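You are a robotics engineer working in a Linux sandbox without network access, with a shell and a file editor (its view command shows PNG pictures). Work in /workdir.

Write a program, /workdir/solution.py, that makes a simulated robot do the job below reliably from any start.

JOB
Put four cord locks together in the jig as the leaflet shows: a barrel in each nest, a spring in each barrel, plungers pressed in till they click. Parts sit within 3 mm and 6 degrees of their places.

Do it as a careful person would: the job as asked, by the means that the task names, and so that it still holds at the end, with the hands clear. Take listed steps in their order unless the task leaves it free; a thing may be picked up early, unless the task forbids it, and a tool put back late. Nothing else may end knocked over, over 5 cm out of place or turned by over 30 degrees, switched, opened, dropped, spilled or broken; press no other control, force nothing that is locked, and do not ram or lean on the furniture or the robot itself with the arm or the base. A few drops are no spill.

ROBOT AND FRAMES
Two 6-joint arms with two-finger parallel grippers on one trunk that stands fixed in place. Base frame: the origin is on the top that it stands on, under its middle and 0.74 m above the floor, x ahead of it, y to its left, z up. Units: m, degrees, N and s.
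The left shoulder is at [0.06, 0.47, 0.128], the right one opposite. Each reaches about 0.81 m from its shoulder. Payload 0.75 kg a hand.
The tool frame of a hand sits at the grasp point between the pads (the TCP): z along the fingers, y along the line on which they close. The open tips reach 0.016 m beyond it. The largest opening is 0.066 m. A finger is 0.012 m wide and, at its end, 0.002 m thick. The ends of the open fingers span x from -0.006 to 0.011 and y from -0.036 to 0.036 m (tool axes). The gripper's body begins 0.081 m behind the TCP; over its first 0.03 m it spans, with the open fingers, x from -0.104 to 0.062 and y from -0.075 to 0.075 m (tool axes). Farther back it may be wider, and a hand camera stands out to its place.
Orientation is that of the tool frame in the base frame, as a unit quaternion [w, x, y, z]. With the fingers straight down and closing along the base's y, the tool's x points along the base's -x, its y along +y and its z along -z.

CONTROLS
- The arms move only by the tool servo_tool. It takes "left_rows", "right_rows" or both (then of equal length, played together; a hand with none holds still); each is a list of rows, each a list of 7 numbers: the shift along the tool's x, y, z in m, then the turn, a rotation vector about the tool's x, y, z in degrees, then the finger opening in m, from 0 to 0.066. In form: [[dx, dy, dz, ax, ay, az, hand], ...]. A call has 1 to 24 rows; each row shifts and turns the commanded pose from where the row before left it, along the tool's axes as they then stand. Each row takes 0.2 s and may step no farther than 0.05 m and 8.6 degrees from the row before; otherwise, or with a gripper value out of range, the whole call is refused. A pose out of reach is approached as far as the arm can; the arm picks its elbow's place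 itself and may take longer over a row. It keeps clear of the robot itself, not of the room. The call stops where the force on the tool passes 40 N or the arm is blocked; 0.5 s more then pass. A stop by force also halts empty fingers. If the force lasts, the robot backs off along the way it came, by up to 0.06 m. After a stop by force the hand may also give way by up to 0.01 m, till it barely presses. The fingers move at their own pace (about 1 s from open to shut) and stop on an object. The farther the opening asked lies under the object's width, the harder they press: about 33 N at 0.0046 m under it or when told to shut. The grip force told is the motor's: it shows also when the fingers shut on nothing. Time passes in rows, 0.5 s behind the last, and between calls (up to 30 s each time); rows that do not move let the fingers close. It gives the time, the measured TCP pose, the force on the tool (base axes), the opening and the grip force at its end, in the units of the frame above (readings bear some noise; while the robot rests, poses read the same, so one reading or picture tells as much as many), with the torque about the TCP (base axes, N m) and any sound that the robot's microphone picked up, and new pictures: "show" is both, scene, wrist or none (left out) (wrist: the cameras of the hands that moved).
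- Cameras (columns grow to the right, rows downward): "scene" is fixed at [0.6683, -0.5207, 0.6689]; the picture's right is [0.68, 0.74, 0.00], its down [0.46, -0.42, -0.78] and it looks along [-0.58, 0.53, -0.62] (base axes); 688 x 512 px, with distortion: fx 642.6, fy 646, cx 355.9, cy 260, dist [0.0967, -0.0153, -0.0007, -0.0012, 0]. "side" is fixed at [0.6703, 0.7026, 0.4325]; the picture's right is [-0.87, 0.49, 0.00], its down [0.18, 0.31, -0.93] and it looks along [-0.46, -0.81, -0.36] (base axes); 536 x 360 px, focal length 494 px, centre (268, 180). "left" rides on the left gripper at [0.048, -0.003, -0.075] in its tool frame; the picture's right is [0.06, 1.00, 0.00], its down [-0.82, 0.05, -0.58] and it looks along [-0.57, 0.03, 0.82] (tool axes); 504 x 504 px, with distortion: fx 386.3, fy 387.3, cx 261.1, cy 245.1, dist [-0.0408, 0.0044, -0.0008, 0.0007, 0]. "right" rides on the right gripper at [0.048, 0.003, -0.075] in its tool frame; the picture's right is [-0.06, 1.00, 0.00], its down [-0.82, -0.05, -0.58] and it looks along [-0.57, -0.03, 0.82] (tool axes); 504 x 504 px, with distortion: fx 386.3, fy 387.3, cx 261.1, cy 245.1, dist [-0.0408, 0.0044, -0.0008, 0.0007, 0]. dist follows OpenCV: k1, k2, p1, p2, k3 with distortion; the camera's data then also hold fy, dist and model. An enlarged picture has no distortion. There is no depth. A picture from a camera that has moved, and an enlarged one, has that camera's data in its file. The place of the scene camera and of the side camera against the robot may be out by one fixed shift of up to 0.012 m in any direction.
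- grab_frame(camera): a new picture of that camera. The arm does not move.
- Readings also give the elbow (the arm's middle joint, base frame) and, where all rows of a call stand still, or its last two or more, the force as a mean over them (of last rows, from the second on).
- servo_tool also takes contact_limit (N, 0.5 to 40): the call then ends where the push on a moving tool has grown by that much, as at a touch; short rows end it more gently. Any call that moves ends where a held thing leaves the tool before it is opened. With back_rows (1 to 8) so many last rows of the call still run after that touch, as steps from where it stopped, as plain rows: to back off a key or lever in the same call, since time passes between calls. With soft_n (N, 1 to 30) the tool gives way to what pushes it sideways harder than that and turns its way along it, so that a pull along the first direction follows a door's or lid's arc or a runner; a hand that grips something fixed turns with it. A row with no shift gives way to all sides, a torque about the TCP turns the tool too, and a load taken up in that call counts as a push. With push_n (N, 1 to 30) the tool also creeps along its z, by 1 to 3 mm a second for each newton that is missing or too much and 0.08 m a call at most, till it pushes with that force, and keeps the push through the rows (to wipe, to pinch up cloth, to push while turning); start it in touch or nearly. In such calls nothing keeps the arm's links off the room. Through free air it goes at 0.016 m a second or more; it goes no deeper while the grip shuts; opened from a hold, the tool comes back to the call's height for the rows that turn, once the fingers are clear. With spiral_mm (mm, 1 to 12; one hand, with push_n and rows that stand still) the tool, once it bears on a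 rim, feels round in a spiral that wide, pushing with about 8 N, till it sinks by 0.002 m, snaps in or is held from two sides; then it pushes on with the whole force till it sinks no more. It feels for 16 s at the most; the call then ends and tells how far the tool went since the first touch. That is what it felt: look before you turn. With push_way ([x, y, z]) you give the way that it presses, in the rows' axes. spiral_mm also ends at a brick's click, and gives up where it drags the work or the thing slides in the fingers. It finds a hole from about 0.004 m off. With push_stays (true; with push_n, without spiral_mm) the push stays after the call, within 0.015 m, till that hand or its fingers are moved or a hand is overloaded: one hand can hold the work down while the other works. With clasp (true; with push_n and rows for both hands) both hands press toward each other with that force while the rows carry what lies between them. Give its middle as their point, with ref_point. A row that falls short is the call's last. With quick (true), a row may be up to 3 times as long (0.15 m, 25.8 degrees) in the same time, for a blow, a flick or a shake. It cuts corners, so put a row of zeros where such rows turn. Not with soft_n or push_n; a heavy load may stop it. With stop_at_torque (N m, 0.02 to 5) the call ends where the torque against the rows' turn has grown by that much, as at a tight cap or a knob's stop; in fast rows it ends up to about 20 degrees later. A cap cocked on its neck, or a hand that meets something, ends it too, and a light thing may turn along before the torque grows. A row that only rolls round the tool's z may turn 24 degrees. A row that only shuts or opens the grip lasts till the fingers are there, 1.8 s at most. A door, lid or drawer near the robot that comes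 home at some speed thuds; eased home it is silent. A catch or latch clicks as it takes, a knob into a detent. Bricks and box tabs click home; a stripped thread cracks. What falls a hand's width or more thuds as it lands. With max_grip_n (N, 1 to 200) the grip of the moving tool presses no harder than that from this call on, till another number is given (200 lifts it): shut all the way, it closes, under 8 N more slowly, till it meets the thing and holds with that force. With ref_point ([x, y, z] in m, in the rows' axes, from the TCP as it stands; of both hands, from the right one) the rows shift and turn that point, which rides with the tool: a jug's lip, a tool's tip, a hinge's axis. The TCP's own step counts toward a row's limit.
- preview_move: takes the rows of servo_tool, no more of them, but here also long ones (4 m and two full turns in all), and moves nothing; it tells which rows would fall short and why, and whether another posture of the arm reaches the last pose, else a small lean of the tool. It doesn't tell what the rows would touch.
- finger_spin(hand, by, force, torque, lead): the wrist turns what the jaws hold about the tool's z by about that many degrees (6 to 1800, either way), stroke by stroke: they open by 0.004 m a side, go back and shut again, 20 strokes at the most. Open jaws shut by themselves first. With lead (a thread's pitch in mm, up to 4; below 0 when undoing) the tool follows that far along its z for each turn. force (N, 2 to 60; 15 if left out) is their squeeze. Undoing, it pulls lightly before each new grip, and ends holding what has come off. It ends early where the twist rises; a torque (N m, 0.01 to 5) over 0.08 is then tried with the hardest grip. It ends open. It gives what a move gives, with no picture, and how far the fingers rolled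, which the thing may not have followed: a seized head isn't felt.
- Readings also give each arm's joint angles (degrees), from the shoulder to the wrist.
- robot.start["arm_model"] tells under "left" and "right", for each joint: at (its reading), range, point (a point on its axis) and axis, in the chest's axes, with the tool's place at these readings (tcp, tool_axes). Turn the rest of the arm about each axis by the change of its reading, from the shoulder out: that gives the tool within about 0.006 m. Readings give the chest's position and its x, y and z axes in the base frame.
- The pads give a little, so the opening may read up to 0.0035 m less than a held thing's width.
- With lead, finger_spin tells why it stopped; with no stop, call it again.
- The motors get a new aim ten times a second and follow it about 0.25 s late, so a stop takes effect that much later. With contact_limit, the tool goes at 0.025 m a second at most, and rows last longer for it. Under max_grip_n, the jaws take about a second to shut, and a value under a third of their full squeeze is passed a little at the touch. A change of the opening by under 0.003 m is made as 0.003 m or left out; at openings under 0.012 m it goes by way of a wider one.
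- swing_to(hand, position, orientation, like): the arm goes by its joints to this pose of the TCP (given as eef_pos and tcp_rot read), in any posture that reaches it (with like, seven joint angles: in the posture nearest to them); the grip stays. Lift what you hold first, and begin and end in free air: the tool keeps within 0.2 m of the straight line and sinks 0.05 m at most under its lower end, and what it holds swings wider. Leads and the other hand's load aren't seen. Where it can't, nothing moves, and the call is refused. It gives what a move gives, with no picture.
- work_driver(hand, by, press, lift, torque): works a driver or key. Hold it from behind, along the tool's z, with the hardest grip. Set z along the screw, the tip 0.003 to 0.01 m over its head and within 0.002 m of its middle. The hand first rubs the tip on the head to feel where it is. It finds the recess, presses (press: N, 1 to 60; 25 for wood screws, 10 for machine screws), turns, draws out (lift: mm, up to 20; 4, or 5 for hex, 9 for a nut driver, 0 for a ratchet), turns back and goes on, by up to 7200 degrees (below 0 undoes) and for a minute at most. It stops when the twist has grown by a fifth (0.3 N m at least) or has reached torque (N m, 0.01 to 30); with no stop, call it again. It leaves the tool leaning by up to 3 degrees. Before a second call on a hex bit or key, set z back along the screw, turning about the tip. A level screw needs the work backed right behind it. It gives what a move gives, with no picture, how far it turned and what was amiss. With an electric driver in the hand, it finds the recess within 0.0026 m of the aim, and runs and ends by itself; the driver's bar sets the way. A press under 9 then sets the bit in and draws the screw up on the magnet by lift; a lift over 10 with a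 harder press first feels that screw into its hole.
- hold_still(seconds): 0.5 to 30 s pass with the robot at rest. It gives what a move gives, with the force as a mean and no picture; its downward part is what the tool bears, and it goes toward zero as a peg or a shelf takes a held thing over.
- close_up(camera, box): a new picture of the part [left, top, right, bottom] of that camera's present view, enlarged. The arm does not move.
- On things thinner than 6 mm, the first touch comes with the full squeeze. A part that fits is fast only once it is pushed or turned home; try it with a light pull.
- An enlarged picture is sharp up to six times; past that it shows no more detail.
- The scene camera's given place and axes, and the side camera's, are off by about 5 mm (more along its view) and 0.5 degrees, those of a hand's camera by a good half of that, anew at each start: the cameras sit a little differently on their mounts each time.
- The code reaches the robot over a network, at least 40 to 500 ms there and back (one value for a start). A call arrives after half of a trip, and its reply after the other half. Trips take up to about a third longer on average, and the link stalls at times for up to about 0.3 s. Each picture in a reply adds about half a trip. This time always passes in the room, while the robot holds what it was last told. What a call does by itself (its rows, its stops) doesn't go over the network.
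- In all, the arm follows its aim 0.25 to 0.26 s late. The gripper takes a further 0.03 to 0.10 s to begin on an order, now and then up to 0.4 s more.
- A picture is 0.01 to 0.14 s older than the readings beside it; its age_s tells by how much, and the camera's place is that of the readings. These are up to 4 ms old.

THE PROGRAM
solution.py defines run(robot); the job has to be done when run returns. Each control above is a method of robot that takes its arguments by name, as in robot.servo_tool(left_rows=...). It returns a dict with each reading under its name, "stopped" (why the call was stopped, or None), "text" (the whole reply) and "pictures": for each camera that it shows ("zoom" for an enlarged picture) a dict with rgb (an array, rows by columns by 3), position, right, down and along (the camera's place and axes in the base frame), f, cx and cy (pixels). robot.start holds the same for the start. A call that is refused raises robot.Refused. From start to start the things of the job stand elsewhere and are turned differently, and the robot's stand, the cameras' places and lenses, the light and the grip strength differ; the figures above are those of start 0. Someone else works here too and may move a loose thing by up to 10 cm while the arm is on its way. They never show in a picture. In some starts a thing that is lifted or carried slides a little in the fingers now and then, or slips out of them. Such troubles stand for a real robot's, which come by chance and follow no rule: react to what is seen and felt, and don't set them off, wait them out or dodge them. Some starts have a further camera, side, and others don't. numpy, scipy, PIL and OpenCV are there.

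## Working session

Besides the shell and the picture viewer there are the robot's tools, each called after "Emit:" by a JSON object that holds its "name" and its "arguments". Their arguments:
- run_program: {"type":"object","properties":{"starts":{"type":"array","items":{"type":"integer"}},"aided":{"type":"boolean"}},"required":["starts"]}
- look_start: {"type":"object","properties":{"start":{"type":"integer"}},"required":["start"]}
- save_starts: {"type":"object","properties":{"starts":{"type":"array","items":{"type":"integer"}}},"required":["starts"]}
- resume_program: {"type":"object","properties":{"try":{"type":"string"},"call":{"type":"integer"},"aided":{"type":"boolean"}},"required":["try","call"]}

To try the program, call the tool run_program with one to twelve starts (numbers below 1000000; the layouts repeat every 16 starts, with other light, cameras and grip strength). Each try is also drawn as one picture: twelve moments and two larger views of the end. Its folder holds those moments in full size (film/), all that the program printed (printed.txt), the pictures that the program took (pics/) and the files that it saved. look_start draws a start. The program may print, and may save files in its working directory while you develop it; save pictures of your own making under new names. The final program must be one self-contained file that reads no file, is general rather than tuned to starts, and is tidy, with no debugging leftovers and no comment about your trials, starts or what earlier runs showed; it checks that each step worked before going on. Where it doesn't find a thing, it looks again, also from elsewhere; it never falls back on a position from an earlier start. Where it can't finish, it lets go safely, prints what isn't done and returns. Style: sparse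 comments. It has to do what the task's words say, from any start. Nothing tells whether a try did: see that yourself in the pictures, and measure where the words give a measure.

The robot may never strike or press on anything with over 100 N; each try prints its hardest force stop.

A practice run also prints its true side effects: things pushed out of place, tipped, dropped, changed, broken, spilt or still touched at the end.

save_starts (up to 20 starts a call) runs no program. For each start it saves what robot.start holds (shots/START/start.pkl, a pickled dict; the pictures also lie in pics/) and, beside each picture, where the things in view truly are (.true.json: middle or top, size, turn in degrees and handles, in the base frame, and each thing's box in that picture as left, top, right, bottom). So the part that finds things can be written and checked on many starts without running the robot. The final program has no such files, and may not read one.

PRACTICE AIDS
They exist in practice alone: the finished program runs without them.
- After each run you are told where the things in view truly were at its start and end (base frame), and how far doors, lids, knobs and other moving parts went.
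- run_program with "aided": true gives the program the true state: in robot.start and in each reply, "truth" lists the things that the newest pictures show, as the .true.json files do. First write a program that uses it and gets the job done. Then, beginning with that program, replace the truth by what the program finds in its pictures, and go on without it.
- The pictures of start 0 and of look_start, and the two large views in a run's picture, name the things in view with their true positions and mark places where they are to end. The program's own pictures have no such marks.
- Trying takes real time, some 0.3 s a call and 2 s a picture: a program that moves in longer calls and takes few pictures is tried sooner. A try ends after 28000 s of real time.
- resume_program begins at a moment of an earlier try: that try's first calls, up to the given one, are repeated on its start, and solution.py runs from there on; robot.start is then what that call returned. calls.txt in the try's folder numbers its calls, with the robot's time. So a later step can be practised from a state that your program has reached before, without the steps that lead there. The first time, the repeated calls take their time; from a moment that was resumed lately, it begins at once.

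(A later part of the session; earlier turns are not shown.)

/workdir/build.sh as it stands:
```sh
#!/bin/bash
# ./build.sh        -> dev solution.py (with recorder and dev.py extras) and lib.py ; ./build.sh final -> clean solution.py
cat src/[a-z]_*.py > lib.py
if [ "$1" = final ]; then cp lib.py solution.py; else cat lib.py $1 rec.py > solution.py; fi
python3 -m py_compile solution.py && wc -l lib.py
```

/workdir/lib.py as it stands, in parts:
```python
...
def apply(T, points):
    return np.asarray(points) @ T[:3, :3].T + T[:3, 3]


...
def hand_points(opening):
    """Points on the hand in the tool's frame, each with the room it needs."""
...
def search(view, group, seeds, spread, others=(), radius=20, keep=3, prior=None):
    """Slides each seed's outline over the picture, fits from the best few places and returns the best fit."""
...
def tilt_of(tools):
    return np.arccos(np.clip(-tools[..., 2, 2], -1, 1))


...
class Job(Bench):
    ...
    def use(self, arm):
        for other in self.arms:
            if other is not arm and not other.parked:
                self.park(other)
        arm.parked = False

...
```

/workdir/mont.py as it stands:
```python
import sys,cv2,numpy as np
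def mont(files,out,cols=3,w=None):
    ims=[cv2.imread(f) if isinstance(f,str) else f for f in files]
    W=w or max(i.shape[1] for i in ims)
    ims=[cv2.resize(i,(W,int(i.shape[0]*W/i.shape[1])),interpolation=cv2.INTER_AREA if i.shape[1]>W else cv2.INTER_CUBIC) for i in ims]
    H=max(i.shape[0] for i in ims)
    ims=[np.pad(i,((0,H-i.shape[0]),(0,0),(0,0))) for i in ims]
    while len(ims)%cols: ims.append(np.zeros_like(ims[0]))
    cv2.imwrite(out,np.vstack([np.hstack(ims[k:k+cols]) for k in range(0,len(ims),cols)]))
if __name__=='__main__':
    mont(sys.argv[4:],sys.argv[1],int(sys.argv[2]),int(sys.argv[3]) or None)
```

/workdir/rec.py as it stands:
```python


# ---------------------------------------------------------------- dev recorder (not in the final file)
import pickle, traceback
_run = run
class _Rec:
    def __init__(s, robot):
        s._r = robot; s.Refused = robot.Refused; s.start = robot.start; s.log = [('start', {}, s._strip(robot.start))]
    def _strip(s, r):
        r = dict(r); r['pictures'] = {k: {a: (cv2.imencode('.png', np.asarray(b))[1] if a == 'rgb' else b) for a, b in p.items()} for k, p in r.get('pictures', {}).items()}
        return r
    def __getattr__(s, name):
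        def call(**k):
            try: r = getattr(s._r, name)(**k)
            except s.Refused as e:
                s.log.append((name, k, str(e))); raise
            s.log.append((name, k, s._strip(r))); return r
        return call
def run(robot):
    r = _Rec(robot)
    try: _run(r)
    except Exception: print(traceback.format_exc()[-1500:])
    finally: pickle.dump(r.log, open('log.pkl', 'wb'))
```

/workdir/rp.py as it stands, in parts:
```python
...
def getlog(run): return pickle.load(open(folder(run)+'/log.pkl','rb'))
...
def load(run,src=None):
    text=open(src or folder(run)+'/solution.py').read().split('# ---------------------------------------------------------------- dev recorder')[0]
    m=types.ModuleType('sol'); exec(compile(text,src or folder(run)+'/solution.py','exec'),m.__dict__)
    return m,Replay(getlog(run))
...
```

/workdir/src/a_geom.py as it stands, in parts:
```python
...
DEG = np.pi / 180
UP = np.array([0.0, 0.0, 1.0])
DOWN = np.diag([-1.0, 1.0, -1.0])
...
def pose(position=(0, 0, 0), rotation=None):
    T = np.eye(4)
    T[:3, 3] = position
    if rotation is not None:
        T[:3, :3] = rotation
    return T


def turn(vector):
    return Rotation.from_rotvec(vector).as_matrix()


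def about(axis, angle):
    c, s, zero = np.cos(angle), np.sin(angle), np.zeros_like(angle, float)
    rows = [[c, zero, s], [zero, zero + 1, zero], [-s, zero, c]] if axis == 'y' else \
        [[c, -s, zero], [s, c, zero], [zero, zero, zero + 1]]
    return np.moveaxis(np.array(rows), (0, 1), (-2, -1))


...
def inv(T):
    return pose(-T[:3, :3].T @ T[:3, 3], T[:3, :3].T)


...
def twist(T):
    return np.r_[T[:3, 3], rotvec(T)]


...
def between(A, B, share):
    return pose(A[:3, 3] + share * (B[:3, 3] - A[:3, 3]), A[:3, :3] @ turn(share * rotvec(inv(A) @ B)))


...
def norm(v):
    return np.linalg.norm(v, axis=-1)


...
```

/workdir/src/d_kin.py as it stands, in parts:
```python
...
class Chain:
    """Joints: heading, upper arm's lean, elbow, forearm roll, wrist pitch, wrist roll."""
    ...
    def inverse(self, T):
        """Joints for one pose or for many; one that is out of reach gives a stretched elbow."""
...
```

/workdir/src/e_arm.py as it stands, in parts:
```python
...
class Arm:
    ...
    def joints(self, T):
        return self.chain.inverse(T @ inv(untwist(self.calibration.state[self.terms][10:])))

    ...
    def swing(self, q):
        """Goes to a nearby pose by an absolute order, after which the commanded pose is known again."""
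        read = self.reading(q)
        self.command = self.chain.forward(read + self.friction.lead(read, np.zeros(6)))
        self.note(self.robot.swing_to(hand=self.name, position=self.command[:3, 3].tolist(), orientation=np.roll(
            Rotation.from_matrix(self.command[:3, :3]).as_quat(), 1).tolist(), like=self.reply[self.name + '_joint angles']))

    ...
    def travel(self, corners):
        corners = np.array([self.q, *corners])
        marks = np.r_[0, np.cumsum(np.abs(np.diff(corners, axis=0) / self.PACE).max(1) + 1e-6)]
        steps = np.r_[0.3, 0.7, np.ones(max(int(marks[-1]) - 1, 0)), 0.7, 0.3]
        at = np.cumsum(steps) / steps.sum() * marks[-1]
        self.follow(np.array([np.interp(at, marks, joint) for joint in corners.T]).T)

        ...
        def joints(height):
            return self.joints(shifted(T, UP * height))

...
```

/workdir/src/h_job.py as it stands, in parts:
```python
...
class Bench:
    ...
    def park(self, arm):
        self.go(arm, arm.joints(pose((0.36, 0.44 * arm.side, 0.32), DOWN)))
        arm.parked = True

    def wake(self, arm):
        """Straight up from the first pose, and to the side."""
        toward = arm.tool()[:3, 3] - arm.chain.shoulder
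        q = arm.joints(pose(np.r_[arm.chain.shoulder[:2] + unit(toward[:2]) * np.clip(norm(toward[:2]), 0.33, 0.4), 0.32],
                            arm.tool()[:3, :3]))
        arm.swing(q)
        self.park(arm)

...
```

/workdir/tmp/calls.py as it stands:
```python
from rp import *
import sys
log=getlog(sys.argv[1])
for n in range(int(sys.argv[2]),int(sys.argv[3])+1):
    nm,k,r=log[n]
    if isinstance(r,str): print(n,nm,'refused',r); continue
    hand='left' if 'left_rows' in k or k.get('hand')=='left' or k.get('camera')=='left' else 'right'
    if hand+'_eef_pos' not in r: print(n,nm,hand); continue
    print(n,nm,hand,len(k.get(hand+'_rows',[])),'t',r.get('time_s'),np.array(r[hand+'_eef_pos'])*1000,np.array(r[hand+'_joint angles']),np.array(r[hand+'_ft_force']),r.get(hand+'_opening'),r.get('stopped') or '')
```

View /workdir/tmp/o.png

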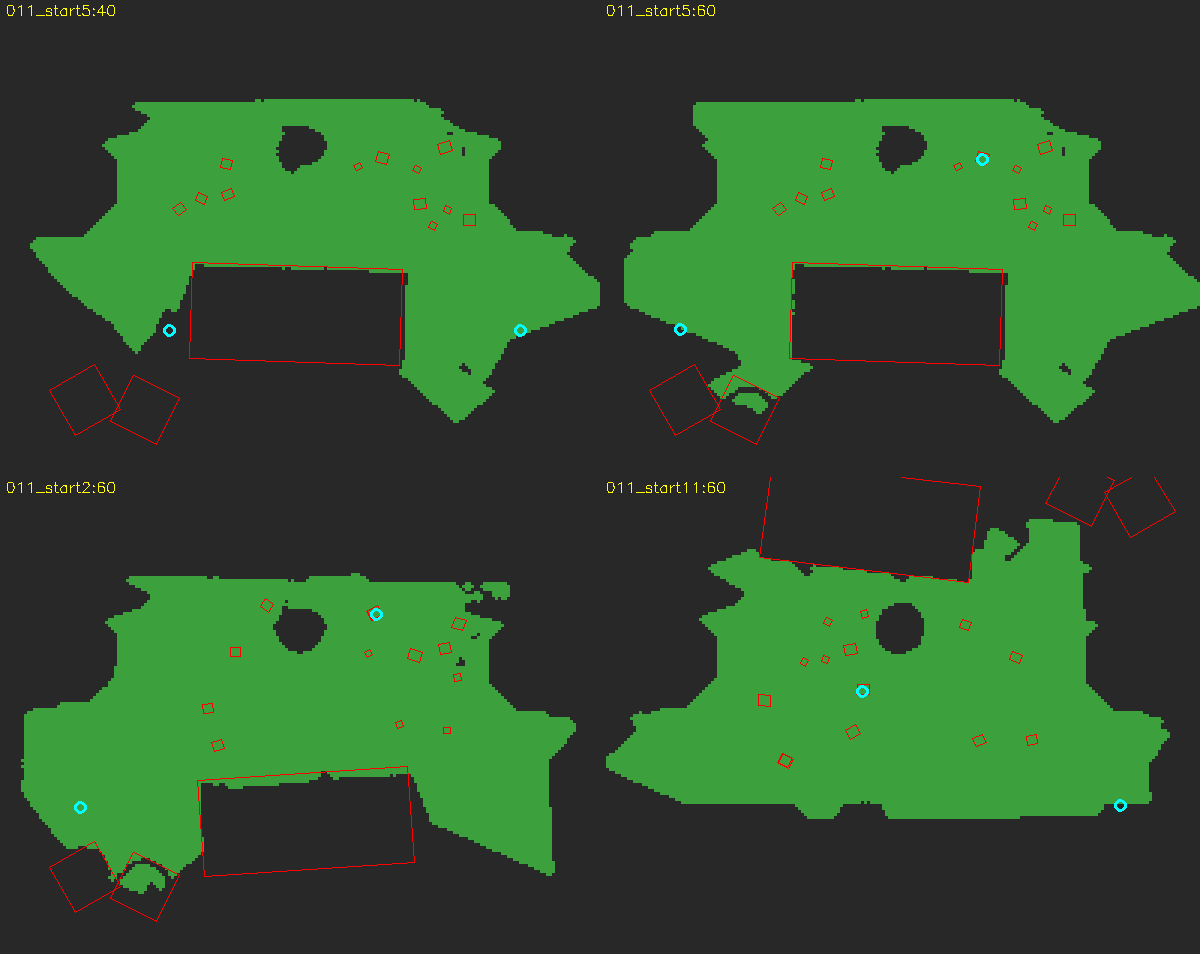

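```bash
cd /workdir; cat tmp/t.py; ./py -c "
import pickle,numpy as np
L=pickle.load(open('tmp/layouts.pkl','rb'))
for k in range(16):
    print(k,' '.join('%s(%d,%d,%d)'%(t['name'].split()[-1][0],t['centre'][0]*1000,t['centre'][1]*1000,t['yaw']) for t in L[k] if 'cord lock' in t['name'] or 'spring' in t['name']))
"; grep -v lower runs/011_start1/notes.txt | head -30
```

```text
from rp import *
m,robot=load('008_start0','/workdir/solution.py')
job=m.Job(robot)
D=[d for d in pickle.load(open('tmp/views.pkl','rb')) if d['run']=='008_start0']
job.calibration.state[-3:]=(*D[0]['jig'][:2,3],m.yaw_of(D[0]['jig'])); job.jig_known=True
for nest in m.NESTS: job.room.clear(job.calibration.jig()@nest,0.05)
for d in D:
    v=m.View(d['pic']); v.blind=d['blind']; v.pose=d['final']; job.see_parts(job.arms[0],v)
for p in job.parts:
    t=time.time(); pl=job.plan(p,0,job.arms); c=pl.cost; print(p.kind.name,p.middle*1000,round(c,1),pl and (pl.arm.name,pl.width,m.tilt_of(pl.grasp)/m.DEG),round(time.time()-t,2))
0 b(288,-237,109) s(-15,-148,99) b(276,-179,135) s(188,-98,99) b(136,-252,48) s(43,-157,91) b(240,-125,111) s(95,-213,61) p(238,206,92) p(41,203,71) p(183,211,86) p(157,299,94)
1 b(-1,338,-119) b(-18,244,-91) s(253,102,-75) b(31,188,-95) s(208,333,-79) b(86,277,-112) s(264,177,-97) p(-2,-170,-114) p(178,-98,-92) p(276,-145,-88) p(41,-90,-58)
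2 b(-6,318,-109) s(101,315,-78) b(-28,149,-60) s(53,137,-58) b(43,290,-78) s(195,199,-68) b(57,230,-106) s(207,294,-87) p(-43,-66,-126) p(50,-129,-91) p(237,-164,-71) p(163,-184,-82)
3 b(265,-283,96) s(59,-191,62) b(270,-114,80) s(44,-102,115) b(235,-210,64) s(-34,-255,66) b(159,-159,97) s(-19,-140,70) p(210,202,120) p(191,314,121) p(43,221,85) p(27,289,79)
4 b(40,293,-113) s(24,220,-68) b(28,159,-64) s(93,269,-64) b(87,344,-69) b(99,221,-58) s(191,96,-99) p(203,-51,-124) p(46,-153,-121) p(161,-149,-122) p(32,-254,-109)
5 b(140,339,-92) s(39,234,-116) b(16,165,-106) b(-5,290,-74) s(152,266,-122) b(108,240,-87) s(120,295,-111) p(28,-147,-101) p(97,-197,-110) p(89,-144,-69) p(118,-241,-51)
6 b(259,-132,118) s(100,-271,127) b(307,-151,134) s(205,-62,82) b(245,-226,96) s(-32,-167,106) b(134,-201,93) s(66,-239,55) p(248,205,117) p(36,233,82) p(162,203,68) p(169,295,123)
7 b(245,-272,63) s(35,-216,118) b(265,-198,87) s(169,-217,71) b(182,-260,60) s(89,-256,119) b(285,-79,76) s(135,-233,120) p(51,153,108) p(229,144,97) p(172,200,89) p(217,201,98)
8 b(32,321,-99) s(184,283,-55) b(-12,210,-88) s(41,164,-73) b(134,342,-96) s(184,352,-72) b(33,117,-51) s(147,283,-55) p(63,-162,-115) p(22,-230,-77) p(112,-181,-89) p(200,-129,-62)
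9 b(124,342,-75) s(97,279,-114) b(-23,133,-82) s(261,195,-126) b(-1,204,-69) s(263,303,-53) b(28,114,-50) s(207,105,-77) p(193,-171,-69) p(78,-235,-114) p(22,-116,-104) p(154,-266,-63)
10 b(244,-269,59) s(119,-215,62) b(274,-68,84) s(139,-159,67) b(224,-176,108) s(123,-287,56) b(172,-233,98) s(55,-175,99) p(64,144,94) p(69,208,126) p(41,91,115) p(227,245,69)
11 b(268,-228,61) s(65,-149,65) b(210,-94,120) s(70,-191,64) b(147,-271,87) s(-10,-144,66) b(45,-99,97) s(-26,-71,107) p(61,232,70) p(227,159,117) p(-4,131,71) p(226,264,100)
12 b(-9,332,-104) s(124,221,-96) b(-39,239,-55) s(176,229,-113) b(105,343,-78) s(142,329,-93) b(193,168,-71) s(142,253,-96) p(-19,-162,-63) p(213,-206,-122) p(250,-125,-100) p(38,-225,-86)
13 b(284,-167,82) s(-17,-203,123) b(206,-136,75) s(159,-175,55) b(182,-263,99) s(122,-286,114) b(228,-182,111) s(34,-211,58) p(62,150,106) p(172,279,111) p(231,133,74) p(191,145,88)
14 b(199,-107,91) s(-20,-238,105) b(300,-146,110) s(14,-109,91) b(138,-232,110) s(55,-111,79) b(186,-199,61) s(91,-251,85) p(52,124,111) p(143,314,105) p(14,79,111) p(210,212,123)
15 b(284,-261,104) s(137,-277,125) b(207,-89,60) s(97,-229,98) b(284,-184,47) s(5,-285,60) b(257,-87,61) s(-20,-206,92) p(46,94,115) p(200,293,121) p(191,198,71) p(146,190,100)
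fill barrel 0 [ 0.74  4.7   1.41 12.97]
grip barrel 0.0232 0.024 0.0808 [-1.14 -1.25 -0.82  0.25 -0.02  0.1 ]
   load 0.8347 [-0.22 -0.01  0.06  0.14  0.01 -0.1 ] 0.8358 [-0.23 -0.01  0.07  0.15  0.01 -0.12]
insert barrel 0 -0.2632 0.6406
fill barrel 1 [ 4.5   0.99 12.54]
grip barrel 0.0232 0.024 15.6812 [-0.15 -0.42 -0.4   0.04  0.15 -0.12]
   load 0.8394 [-0.72  0.02 -0.13 -0.29 -0.09  0.03] 0.8412 [-0.72  0.02 -0.14 -0.33 -0.09  0.01]
insert barrel 1 0.9242 15.9104
fill barrel 2 [ 5.12 12.54]
grip barrel 0.0232 0.024 24.1958 [-0.28  0.56 -0.79 -0.33 -0.09 -0.16]
   load 0.8551 [-0.34  0.03  0.31 -0.08  0.23 -0.17] 0.8525 [-0.36  0.04  0.34 -0.1   0.29 -0.22]
insert barrel 2 -0.8484 24.2247
fill barrel 3 [12.55]
TROUBLE the barrel is not where it was seen
fill barrel 3 []
fill barrel 3 []
TROUBLE stopped in row 12 (left hand): the arm was blocked (upper arm on something outside); the commanded pose is now the measured one
fill barrel 3 []
fill barrel 3 [9.45]
TROUBLE the barrel is not where it was seen
fill barrel 3 []
fill barrel 3 []
fill barrel 3 []
fill barrel 3 [9.44]
TROUBLE the fingers did not get down round the barrel
fill barrel 3 [9.29]
TROUBLE no room to take the barrel
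```

```bash
cd /workdir && ./py tmp/calls.py 011_start1 138 160; ./py -c "
from rp import *
import glob,re,collections
C=collections.Counter()
for f in glob.glob('runs/011*'):
    for n,(nm,k,r) in enumerate(getlog(f[5:])):
        if isinstance(r,str) or nm=='start': continue
        for l in r['text'].split('\n'):
            if re.match(r'(left|right|time_s|chest|pictures|truth)',l): continue
            key=re.sub(r'[-0-9.]+','#',l)[:200]
            if C[key]<2: print(f,n,l[:400])
            C[key]+=1
print(C.values())
"
```

```text
138 servo_tool left 2 t 280.7 [128.3  69.2  44.4] [  69.5   23.     0.    98.    24.1   70.1 -118.8] [-2.9  4.2 -2.1] 0.0232 
139 servo_tool left 2 t 282.9 [128.2  69.3  44.3] [  69.5   23.     0.    98.    24.1   70.  -118.9] [ 1.9 -5.4  0.9] 0.0362 
140 servo_tool left 8 t 285.3 [129.   69.1  72.4] [  69.4   20.6    0.    95.7   23.4   74.5 -117.1] [-0.8  1.8 -3.5] 0.0362 
141 grab_frame left
142 servo_tool left 2 t 287.1 [129.1  69.   72.7] [  69.4   20.6    0.    95.7   23.4   74.5 -116.8] [ 0.4 -0.8 -1. ] 0.0332 
143 servo_tool left 22 t 292.3 [ -5.9 333.7  77. ] [117.6 -13.    0.  138.7  -1.4  78.9   1.9] [2.6 1.3 0.3] 0.0332 
144 grab_frame left
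145 servo_tool left 2 t 295.2 [ -6.9 333.9  77.3] [117.7 -13.    0.  138.6  -1.2  78.9   2.1] [ 1.4  2.5 -0.7] 0.0362 
146 servo_tool left 24 t 297.6 [ 10.7 351.3  83.8] [128.6  -6.5   0.  138.  -10.3  88.7  28.8] [ 5.7  5.6 -0.5] 0.0362 
147 servo_tool left 1 t 298.6 [  8.6 351.2  85. ] [129.4  -6.2   0.  137.6 -10.3  89.2  29.2] [ 6.1  5.8 -1.5] 0.0362 
148 grab_frame left
149 servo_tool left 24 t 301.6 [  9.5 350.8  85.4] [129.4  -5.    0.  137.1 -10.5  90.   26.3] [5.1 5.7 0. ] 0.0362 
150 servo_tool left 24 t 305.9 [-23.  146.8  23.4] [101.1  27.6   0.   97.7   5.6  86.2  70.8] [ 2.1 22.  10.4] 0.0341 
151 servo_tool left 17 t 306.9 [-23.3 145.5  23.7] [101.   27.7   0.   97.4   5.6  86.2  70.7] [ 1.2 16.9  8.1] 0.0347 
152 grab_frame left
153 servo_tool left 24 t 312.6 [277.7 369.6  39.2] [ 39.3 -22.4   0.  159.2 -48.1  23.9 -89.5] [ 4.5 -7.6 -1.2] 0.0362 
154 servo_tool left 24 t 316.4 [ 93.7 148.1 106. ] [ 92.2  19.4   0.   95.  -13.4  99.3 -43.5] [ 1.  12.8 -1.9] 0.0362 
155 servo_tool left 6 t 317.4 [ 93.3 146.6 106.4] [ 92.2  19.6   0.   94.6 -13.4  99.5 -43.5] [ 0.5 12.6 -1.4] 0.0362 
156 servo_tool right 20 t 322.5 [ 364.4 -265.7  195.1] [ 26.3  -2.9   0.  101.2  14.5  75.6 112.5] [ 0.4 -1.1 -1. ] 0.066 
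157 grab_frame right
158 servo_tool right 21 t 328.3 [ 363.8 -447.6  321. ] [  7.3  -7.1   0.   80.3  -5.  108.2   7.3] [-2.7 -0.8 -5. ] 0.066 
159 servo_tool left 24 t 331.6 [113.7 381.9 129.4] [ 108.6  -33.6    0.   147.7  -23.4   95.3 -105.1] [ 1.9 -9.8 -2.9] 0.0362 stopped in row 12 (left hand): the arm was blocked (upper arm on something outside); the commanded pose is now the measured one
160 servo_tool left 15 t 335.7 [-38.6 177.1 203.2] [ 108.5   -9.3    0.   105.2    0.2   83.9 -158.5] [-1.2 -7.6  3.8] 0.0362 
runs/011_start11 5 taken
runs/011_start11 7 taken
runs/011_start11 356 heard: snap
runs/011_start11 392 heard: snap
runs/011_start1 159 the left upper arm leant on something, up to 74 N
runs/011_start1 159 hardest press of base, trunk or arm so far: 59 N
runs/011_start1 159 stops so far: 1
runs/011_start1 159 stopped in row 12 (left hand): the arm was blocked (upper arm on something outside); the commanded pose is now the measured one
runs/011_start1 160 the left upper arm leant on something, up to 22 N
runs/011_start1 160 hardest press of base, trunk or arm so far: 59 N
runs/011_start1 160 stops so far: 1
runs/011_start14 235 the right upper arm leant on something, up to 21 N
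runs/011_start14 236 the right upper arm leant on something, up to 20 N
runs/011_start0 434 stops so far: 1, the hardest at 43 N
runs/011_start0 434 stopped in row 2 (left hand): the force on the tool passed its limit at 43 N (the readings are from after the stop); the commanded pose is now the measured one
runs/011_start0 435 stops so far: 1, the hardest at 43 N
dict_values([375, 14, 2, 45, 45, 1, 2, 112, 1])
```

```bash
cd /workdir; ./py tmp/calls.py 011_start14 231 238; cat runs/011_start14/printed.txt | tail -5;  ./py -c "
from rp import *
log=getlog('011_start1')
print(np.array(log[146][1]['left_rows'])[:,:6]); print(log[146][2]['text'][:900])
print(log[0][2]['arm_model']['left'])
"; grep -rl preview_move runs/*/solution.py
```

```text
231 servo_tool right 8 t 392.4 [156.5 -17.3  76.8] [78.3 24.6  0.  84.8 -0.8 70.4 81.3] [-0.8 -4.8 -2.9] 0.0241 
232 grab_frame right
233 servo_tool right 24 t 399.2 [ -22.8 -231.4   71.6] [109.7 -11.8   0.  134.6  -0.9  56.2  23.8] [ 0.  -5.8 -2.8] 0.0241 
234 grab_frame right
235 servo_tool right 8 t 401.8 [ -24.  -226.5  102.8] [109.7 -14.5   0.  130.3  -0.9  62.7  23.7] [-2.6 10.6 -1.2] 0.0241 
236 servo_tool right 24 t 407.8 [  45.9 -232.    82.2] [ 95.3 -13.    0.  133.4  -2.5  62.7 108.8] [-0.7 -0.8  4.8] 0.0241 
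237 servo_tool right 18 t 411.9 [  88.4 -246.3   71.5] [ 85.5 -12.    0.  135.1  -3.5  63.1 164.5] [-1.3 -5.  -5.1] 0.0241 
238 grab_frame right
[[ 0.   -0.    0.   -0.53  0.92 -0.16]
 [ 0.    0.    0.   -1.17  1.21 -1.22]
 [ 0.    0.   -0.   -2.9   2.01 -2.92]
 [ 0.01  0.    0.   -4.74  3.16 -4.25]
 [ 0.01  0.    0.   -5.26  2.37 -4.41]
 [ 0.    0.    0.   -5.63  1.52 -4.61]
 [ 0.01  0.    0.01 -4.36  1.28 -5.53]
 [-0.   -0.    0.    0.56 -0.32 -7.6 ]
 [-0.    0.    0.   -0.08  0.04 -7.38]
 [-0.    0.    0.   -0.07  0.03 -7.38]
 [-0.    0.    0.   -0.08  0.03 -7.36]
 [-0.    0.    0.   -0.07  0.02 -7.35]
 [-0.    0.    0.    1.69 -0.93 -7.44]
 [ 0.   -0.   -0.    3.04 -4.01 -5.  ]
 [ 0.   -0.   -0.    3.51 -3.29 -5.14]
 [ 0.   -0.   -0.    3.94 -2.72 -5.07]
 [ 0.   -0.   -0.    4.28 -2.07 -5.01]
 [ 0.   -0.   -0.    4.51 -1.4  -4.95]
 [ 0.   -0.   -0.    4.65 -0.69 -4.9 ]
 [ 0.   -0.   -0.    4.68  0.02 -4.86]
 [ 0.   -0.   -0.    3.23  0.45 -3.38]
 [ 0.   -0.   -0.    1.37  0.29 -1.45]
 [-0.    0.   -0.   -0.   -0.   -0.  ]
 [-0.    0.   -0.   -0.   -0.   -0.  ]]
time_s: 297.6
left_eef_pos: [0.0107, 0.3513, 0.0838]
left_tcp_rot: [0.015, 0.737, 0.578, 0.351]
left_ft_force: [5.7, 5.6, -0.5]
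left_wrist_torque: [-0.17, 0.34, -0.01]
left_opening: 0.0362
left_gripper_force: 0.1
left_joint angles: [128.6, -6.5, 0.0, 138.0, -10.3, 88.7, 28.8]
left_elbow: [0.044, 0.45, 0.433]
left hand out of reach, approached as far as the arm can: row 7 (row 7: the arm would meet the robot's body; short by 0.01 m and 7.0 degrees)
right_eef_pos: [0.3623, -0.4473, 0.3232]
right_tcp_rot: [-0.006, 0.015, 0.999, -0.04]
right_ft_force: [-0.6, 0.2, 1.1]
right_wrist_torque: [0.0, 0.01, 0.01]
right_opening: 0.066
right_gripper_force: 0.1
right_joint angles: [7.2, -7.3, 0.0, 80.1, -4.7, 108.5, 7.5]
right_elbow: [0.0809, -0.467, 0.433]
left joints allow a turn about the tool's z of: [0.0, 0.0]
chest position: [-0.0001, 0.0001, 0.1281]
chest axes: [[1.0, 0.0, 0.0], [0.0, 1.0, 0.0],
{'at': [21.16, -9.78, 0.0, 95.17, -0.05, 95.16, 21.13], 'range': [[-175.0, 175.0], [-104.0, 70.0], [0.0, 0.0], [2.0, 178.0], [-175.0, 175.0], [-105.0, 126.0], [-175.0, 175.0]], 'point': [[0.06, 0.47, -0.048], [0.06, 0.47, 0.0], [0.06, 0.47, 0.0], [0.0672, 0.4672, 0.3058], [0.2531, 0.3952, 0.3219], [0.3461, 0.3593, 0.3299], [0.3452, 0.3597, 0.2252]], 'axis': [[0.0, 0.0, -1.0], [0.361, 0.9326, 0.0], [0.0, 0.0, 0.0], [0.361, 0.9326, 0.0], [-0.9295, 0.3599, -0.0804], [0.3609, 0.9326, 0.001], [0.0086, -0.0043, 1.0]], 'slides': [False, False, False, False, False, False, False], 'tcp': [0.3444, 0.3601, 0.1302], 'tool_axes': [[-1.0, -0.0003, 0.0078], [-0.0003, 1.0, 0.0043], [-0.0078, 0.0043, -1.0]]}
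runs/006_start3/solution.py
```

```bash
cd /workdir && cat > tmp/probe.py <<'E'

def run(robot):
    import pickle
    job = Job(robot)
    for arm in job.arms:
        job.wake(arm)
    rng = np.random.default_rng(int(robot.start['left_eef_pos'][0] * 1e4))
    out = []
    for arm, bases in ((job.arms[0], [(0.2, 0.22, 0.3), (0.06, 0.18, 0.3), (-0.05, 0.2, 0.3)]), (job.arms[1], [(0.03, -0.17, 0.3)])):
        for base in bases:
            heading = np.arctan2(base[1] - arm.chain.shoulder[1], base[0] - arm.chain.shoulder[0])
            for roll in (0, 110, -110):
                q = arm.joints(pose(base, about('z', heading + roll * DEG) @ DOWN))
                q[1] = max(q[1], 8 * DEG)
                arm.travel([q])
                arm.swing(q)
                for _ in range(60):
                    if arm.side > 0:
                        a, r = heading + rng.uniform(-0.5, 0.5), rng.uniform(0.09, 0.2)
                        p = np.r_[arm.chain.shoulder[:2] + r * np.array([np.cos(a), np.sin(a)]), rng.uniform(0.02, 0.09)]
                        R = about('z', a + rng.uniform(-0.8, 0.8)) @ about('y', rng.uniform(0, 50) * DEG)
                        R = turn(np.cross(UP, R[:, 2]) / max(norm(np.cross(UP, R[:, 2])), 1e-9) * np.arccos(R[2, 2])) @ about('z', heading + (roll + rng.uniform(-55, 55)) * DEG) @ DOWN
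                    else:
                        a, r = rng.uniform(-2.6, -0.2), rng.uniform(0.06, 0.12)
                        p = np.r_[r * np.cos(a), r * np.sin(a), rng.uniform(0.02, 0.06)]
                        b = rng.uniform(0, 6.3)
                        R = turn(np.array([np.cos(b), np.sin(b), 0]) * rng.uniform(0, 30) * DEG) @ about('z', heading + (roll + rng.uniform(-55, 55)) * DEG) @ DOWN
                    goal = pose(p, R)
                    step = twist(inv(arm.command) @ goal)
                    grip = rng.choice([0.024, 0.036])
                    try:
                        text = robot.preview_move(**{arm.name + '_rows': [[*step[:3].tolist(), *(step[3:] / DEG).tolist(), float(grip)]]})['text']
                    except robot.Refused as e:
                        text = 'REFUSED ' + str(e)
                    out.append((arm.name, arm.command, goal, grip, text))
        job.park(arm)
    pickle.dump(out, open('probe.pkl', 'wb'))
E
./build.sh tmp/probe.py
```

```text
1265 lib.py
```

Emit:
{"name": "run_program", "arguments": {"starts": [1,9]}}

```text
start 1: the program ran to its end; ended at 325 s after 757 calls; force stops 0; side effects: none; picture: runs/013_start1/film.png
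truly, at the start (base frame, m): cord lock barrel middle [-0.001, 0.338, 0.016], turned -119.0 degrees; cord lock barrel middle [-0.018, 0.244, 0.016], turned -91.0 degrees; steel spring middle [0.253, 0.102, 0.008], turned -75.0 degrees; cord lock barrel middle [0.031, 0.188, 0.016], turned -95.0 degrees; steel spring middle [0.208, 0.333, 0.008], turned -79.0 degrees; cord lock barrel middle [0.086, 0.277, 0.016], turned -112.0 degrees; steel spring middle [0.264, 0.177, 0.008], turned -97.0 degrees; cord lock plunger middle [-0.002, -0.17, 0.014], turned -114.0 degrees; cord lock plunger middle [0.178, -0.098, 0.014], turned -92.0 degrees; cord lock plunger middle [0.276, -0.145, 0.014], turned -88.0 degrees; cord lock plunger middle [0.041, -0.09, 0.014], turned -58.0 degrees; shock cord reel middle [0.5, -0.43, 0.043], turned 30.0 degrees; shock cord reel middle [0.52, -0.31, 0.043], turned 154.0 degrees; leaflet middle [0.447, 0.153, 0.133], turned -79.0 degrees
truly, at the end (base frame, m): cord lock barrel middle [-0.001, 0.338, 0.016], turned -119.0 degrees; cord lock barrel middle [-0.018, 0.244, 0.016], turned -91.0 degrees; steel spring middle [0.253, 0.102, 0.008], turned -75.0 degrees; cord lock barrel middle [0.031, 0.188, 0.016], turned -95.0 degrees; steel spring middle [0.208, 0.333, 0.008], turned -79.0 degrees; cord lock barrel middle [0.086, 0.277, 0.016], turned -112.0 degrees; steel spring middle [0.264, 0.177, 0.008], turned -97.0 degrees; cord lock plunger middle [-0.002, -0.17, 0.014], turned -114.0 degrees; cord lock plunger middle [0.178, -0.098, 0.014], turned -92.0 degrees; cord lock plunger middle [0.276, -0.145, 0.014], turned -88.0 degrees; cord lock plunger middle [0.041, -0.09, 0.014], turned -58.0 degrees; shock cord reel middle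 [0.5, -0.43, 0.043], turned 30.0 degrees; shock cord reel middle [0.52, -0.31, 0.043], turned 154.0 degrees; leaflet middle [0.447, 0.153, 0.133], turned -79.0 degrees

start 9: the program ran to its end; ended at 372 s after 757 calls; force stops 0; side effects: none; picture: runs/013_start9/film.png
truly, at the start (base frame, m): cord lock barrel middle [0.124, 0.342, 0.016], turned -75.0 degrees; steel spring middle [0.097, 0.279, 0.008], turned -114.0 degrees; cord lock barrel middle [-0.023, 0.133, 0.016], turned -82.0 degrees; steel spring middle [0.261, 0.195, 0.008], turned -126.0 degrees; cord lock barrel middle [-0.001, 0.204, 0.016], turned -69.0 degrees; steel spring middle [0.263, 0.303, 0.008], turned -53.0 degrees; cord lock barrel middle [0.028, 0.114, 0.016], turned -50.0 degrees; steel spring middle [0.207, 0.105, 0.008], turned -77.0 degrees; cord lock plunger middle [0.193, -0.171, 0.014], turned -69.0 degrees; cord lock plunger middle [0.078, -0.235, 0.014], turned -114.0 degrees; cord lock plunger middle [0.022, -0.116, 0.014], turned -104.0 degrees; cord lock plunger middle [0.154, -0.266, 0.014], turned -63.0 degrees; shock cord reel middle [0.5, -0.43, 0.043], turned 30.0 degrees; shock cord reel middle [0.52, -0.31, 0.043], turned 154.0 degrees; leaflet middle [0.454, 0.037, 0.133], turned -96.0 degrees
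truly, at the end (base frame, m): cord lock barrel middle [0.124, 0.342, 0.016], turned -75.0 degrees; steel spring middle [0.097, 0.279, 0.008], turned -114.0 degrees; cord lock barrel middle [-0.023, 0.133, 0.016], turned -82.0 degrees; steel spring middle [0.261, 0.195, 0.008], turned -126.0 degrees; cord lock barrel middle [-0.001, 0.204, 0.016], turned -69.0 degrees; steel spring middle [0.263, 0.303, 0.008], turned -53.0 degrees; cord lock barrel middle [0.028, 0.114, 0.016], turned -50.0 degrees; steel spring middle [0.207, 0.105, 0.008], turned -77.0 degrees; cord lock plunger middle [0.193, -0.171, 0.014], turned -69.0 degrees; cord lock plunger middle [0.078, -0.235, 0.014], turned -114.0 degrees; cord lock plunger middle [0.022, -0.116, 0.014], turned -104.0 degrees; cord lock plunger middle [0.154, -0.266, 0.014], turned -63.0 degrees; shock cord reel middle [0.5, -0.43, 0.043], turned 30.0 degrees; shock cord reel middle [0.52, -0.31, 0.043], turned 154.0 degrees
```

```bash
cd /workdir; cat > tmp/pr.py <<'E'
from rp import *
import re,collections
D=sum([pickle.load(open(f'runs/013_start{s}/probe.pkl','rb')) for s in (1,9)],[])
C=collections.Counter()
for name,a,b,g,t in D:
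    key=name+re.sub(r'[-0-9.]+','#',t)[:400]
    if C[key]<1: print(name,t[:500])
    C[key]+=1
print(list(C.values()))
E
./py tmp/pr.py
```

```text
left left hand would fall short: row 1 (row 1: the arm would meet the robot's body; short by 0.012 m and 1.0 degrees; no clear posture reaches the last pose from here; it does with the tool turned by [-5.0, -12.0, -7.0] degrees about the base axes)
left every row is in reach
left left hand would fall short: row 1 (row 1: the arm would meet the robot's body; short by 0.028 m and 3.0 degrees; no clear posture reaches the last pose from here)
left left hand would fall short: row 1 (row 1: joint 6 at its end (1 is at the shoulder); short by 0.008 m and 1.0 degrees; no clear posture reaches the last pose from here; it does with the tool turned by [1.0, -15.0, -3.0] degrees about the base axes)
left left hand would fall short: row 1 (row 1: joint 6 at its end (1 is at the shoulder); short by 0.02 m and 3.0 degrees; another posture of the arm reaches the last pose)
left left hand would fall short: row 1 (row 1: the arm would meet the robot's body; short by 0.004 m and 1.0 degrees; another posture of the arm reaches the last pose)
right right hand would fall short: row 1 (row 1: the arm would meet the robot's body; short by 0.082 m and 5.0 degrees; no clear posture reaches the last pose from here; it does with the tool turned by [1.0, -15.0, -2.0] degrees about the base axes)
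right every row is in reach
right right hand would fall short: row 1 (row 1: the arm would meet the robot's body; short by 0.132 m and 11.0 degrees; another posture of the arm reaches the last pose)
right right hand would fall short: row 1 (row 1: the arm would meet the robot's body; short by 0.183 m and 5.0 degrees; no clear posture reaches the last pose from here)
right right hand would fall short: row 1 (row 1: joint 6 at its end (1 is at the shoulder); short by 0.018 m and 5.0 degrees; another posture of the arm reaches the last pose)
left left hand would fall short: row 1 (row 1: joint 6 at its end (1 is at the shoulder); short by 0.11 m and 25.0 degrees; no clear posture reaches the last pose from here)
[141, 536, 382, 7, 10, 3, 123, 109, 17, 109, 2, 1]
```

```bash
cd /workdir && cat > tmp/pr2.py <<'E'
from rp import *
import re,collections,lib as m
import matplotlib; matplotlib.use('Agg'); import matplotlib.pyplot as plt
D=sum([pickle.load(open(f'runs/013_start{s}/probe.pkl','rb')) for s in (1,9)],[])
st=getlog('013_start1')[0][2]
ch={n:m.Chain(st['arm_model'][n],np.array(st['chest position'])) for n in ('left','right')}
rows=[]
for name,a,b,g,t in D:
    if 'joint 6' in t: continue
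    if 'every row' in t: T,hit=b,0
    else:
        s=float(re.search(r'short by ([0-9.]+) m',t).group(1)); T=m.between(a,b,1-s/m.norm(a[:3,3]-b[:3,3])); hit=1
    rows.append((name,T,g,hit,ch[name].inverse(T)))
pickle.dump(rows,open('tmp/probe_rows.pkl','wb'))
L=[r for r in rows if r[0]=='left']
fig,ax=plt.subplots(2,3,figsize=(16,10)); ax=ax.ravel()
hit=np.array([r[3] for r in L])>0; q=np.array([r[4] for r in L])/m.DEG; T=np.array([r[1] for r in L])
rad=m.norm(T[:,:2,3]-(0.06,0.47))*1000
c=np.where(hit,'r','g')
ax[0].scatter(rad,T[:,2,3]*1000,c=c,s=8); ax[0].set_title('tcp r,z')
ax[1].scatter(q[:,2],q[:,4],c=c,s=8); ax[1].set_title('elbow, pitch')
ax[2].scatter(q[:,5],rad,c=c,s=8); ax[2].set_title('roll, r')
ax[3].scatter(T[:,0,3]*1000,T[:,1,3]*1000,c=c,s=8); ax[3].set_title('xy')
ax[4].scatter(q[:,5],m.tilt_of(T)/m.DEG,c=c,s=8); ax[4].set_title('roll, tilt')
ax[5].scatter(q[:,5],q[:,4],c=c,s=8); ax[5].set_title('roll, pitch')
plt.tight_layout(); plt.savefig('tmp/o.png',dpi=80)
E
./py tmp/pr2.py
```

```text
Traceback (most recent call last):
  File "/workdir/tmp/pr2.py", line 3, in <module>
    import matplotlib; matplotlib.use('Agg'); import matplotlib.pyplot as plt
    ^^^^^^^^^^^^^^^^^
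ModuleNotFoundError: No module named 'matplotlib'
```

View /workdir/tmp/o.png

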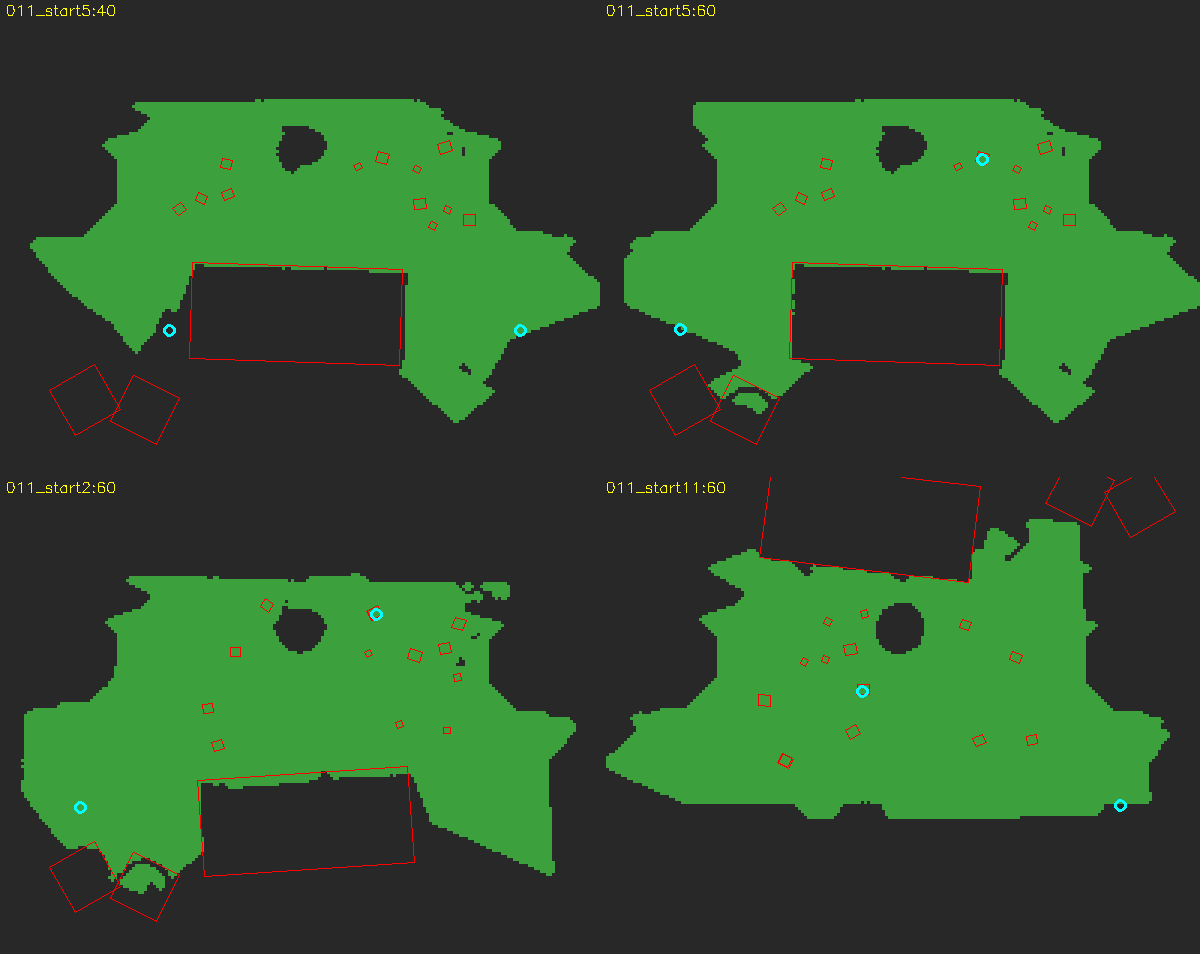

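```bash
cd /workdir && cat >> rp.py <<'E'
def scatter(x,y,bad,title='',size=420):
    im=np.full((size,size,3),255,np.uint8); x,y=np.array(x,float),np.array(y,float)
    u=30+(x-x.min())/np.ptp(x)*(size-45); v=size-25-(y-y.min())/np.ptp(y)*(size-50)
    for a,b,c in zip(u,v,bad): cv2.circle(im,(int(a),int(b)),2,(0,0,255) if c else (0,160,0),-1)
    cv2.putText(im,'%s x %.0f..%.0f y %.0f..%.0f'%(title,x.min(),x.max(),y.min(),y.max()),(5,14),0,0.45,(0,0,0)); return im
E
sed -i '/matplotlib/d;/^fig,ax/d;/^ax\[/d;/^plt/d;/^c=np/d' tmp/pr2.py; cat >> tmp/pr2.py <<'E'
tl=m.tilt_of(T)/m.DEG
ims=[scatter(rad,T[:,2,3]*1000,hit,'tcp r,z'),scatter(q[:,2],q[:,4],hit,'elbow,pitch'),scatter(q[:,5],rad,hit,'roll,r'),scatter(T[:,0,3]*1000,T[:,1,3]*1000,hit,'xy'),scatter(rad,tl,hit,'r,tilt'),scatter(q[:,5],q[:,4],hit,'roll,pitch')]
cv2.imwrite('tmp/o.png',np.vstack([np.hstack(ims[:3]),np.hstack(ims[3:])]))
E
./py tmp/pr2.py
```

```text
(no output)
```

View /workdir/tmp/o.png

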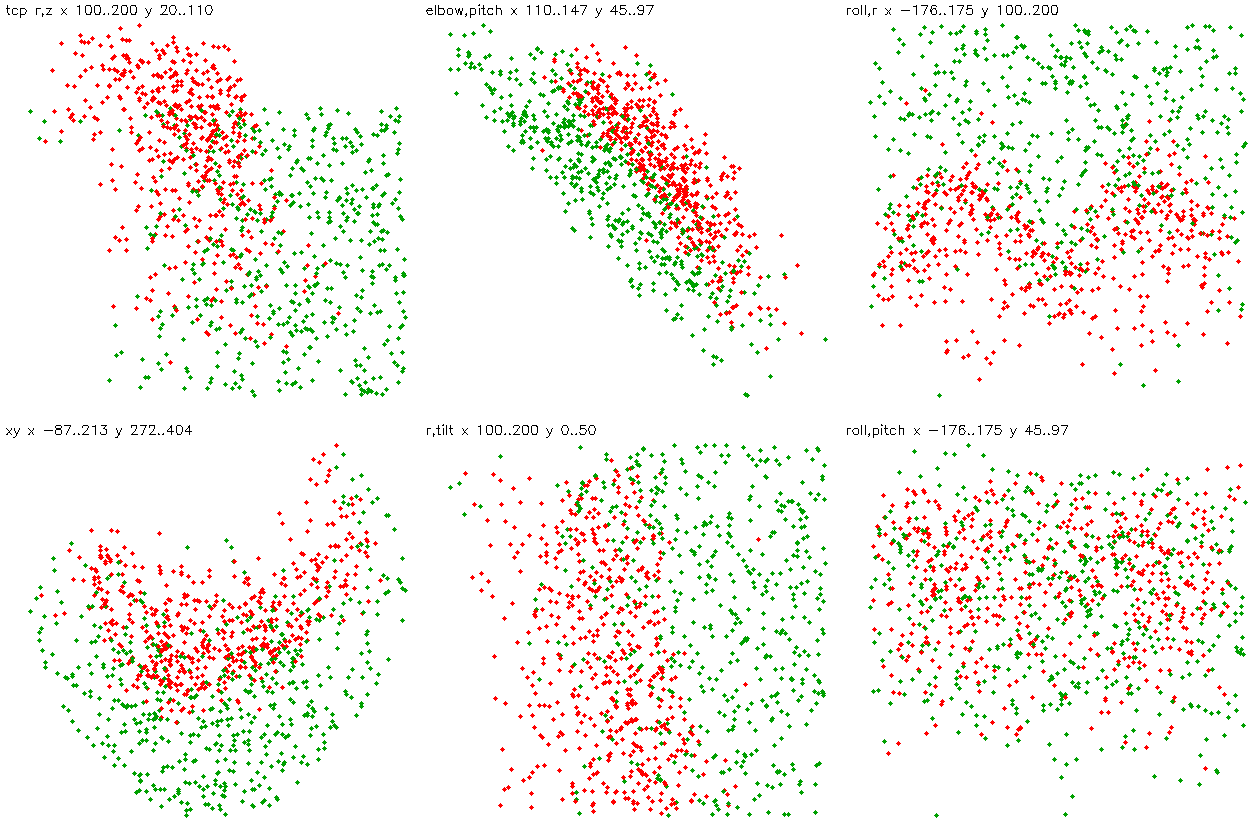

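```bash
cd /workdir && cat > tmp/pr3.py <<'E'
from rp import *
import lib as m
rows=pickle.load(open('tmp/probe_rows.pkl','rb'))
L=[r for r in rows if r[0]=='left']
hit=np.array([r[3] for r in L])>0
ims=[]
for op in (None,0.066):
    out=[]
    for name,T,g,h,q in L:
        P=m.hand_points(op or g); P=P[P[:,2]>-0.02]
        a=m.apply(T,P[:,:3]); d=a[:,:2]-(0.06,0.47); r=m.norm(d); k=r.argmin()
        out.append((r[k]*1000,a[k,2]*1000,np.arctan2(d[k,1],d[k,0])/m.DEG,a[k,0]*1000,a[k,1]*1000))
    o=np.array(out); s=o[:,0]<140
    ims+=[scatter(o[s,0],o[s,1],hit[s],f'r,z {op}'),scatter(o[s,2],o[s,0],hit[s],'ang,r'),scatter(o[s,3],o[s,4],hit[s],'xy')]
    print(op,o[hit,0].mean(),o[hit,0].std())
cv2.imwrite('tmp/o.png',np.vstack([np.hstack(ims[:3]),np.hstack(ims[3:])]))
E
./py tmp/pr3.py
```

```text
None 118.56028039101393 11.80091199610114
0.066 107.79589179725268 11.788879225309751
```

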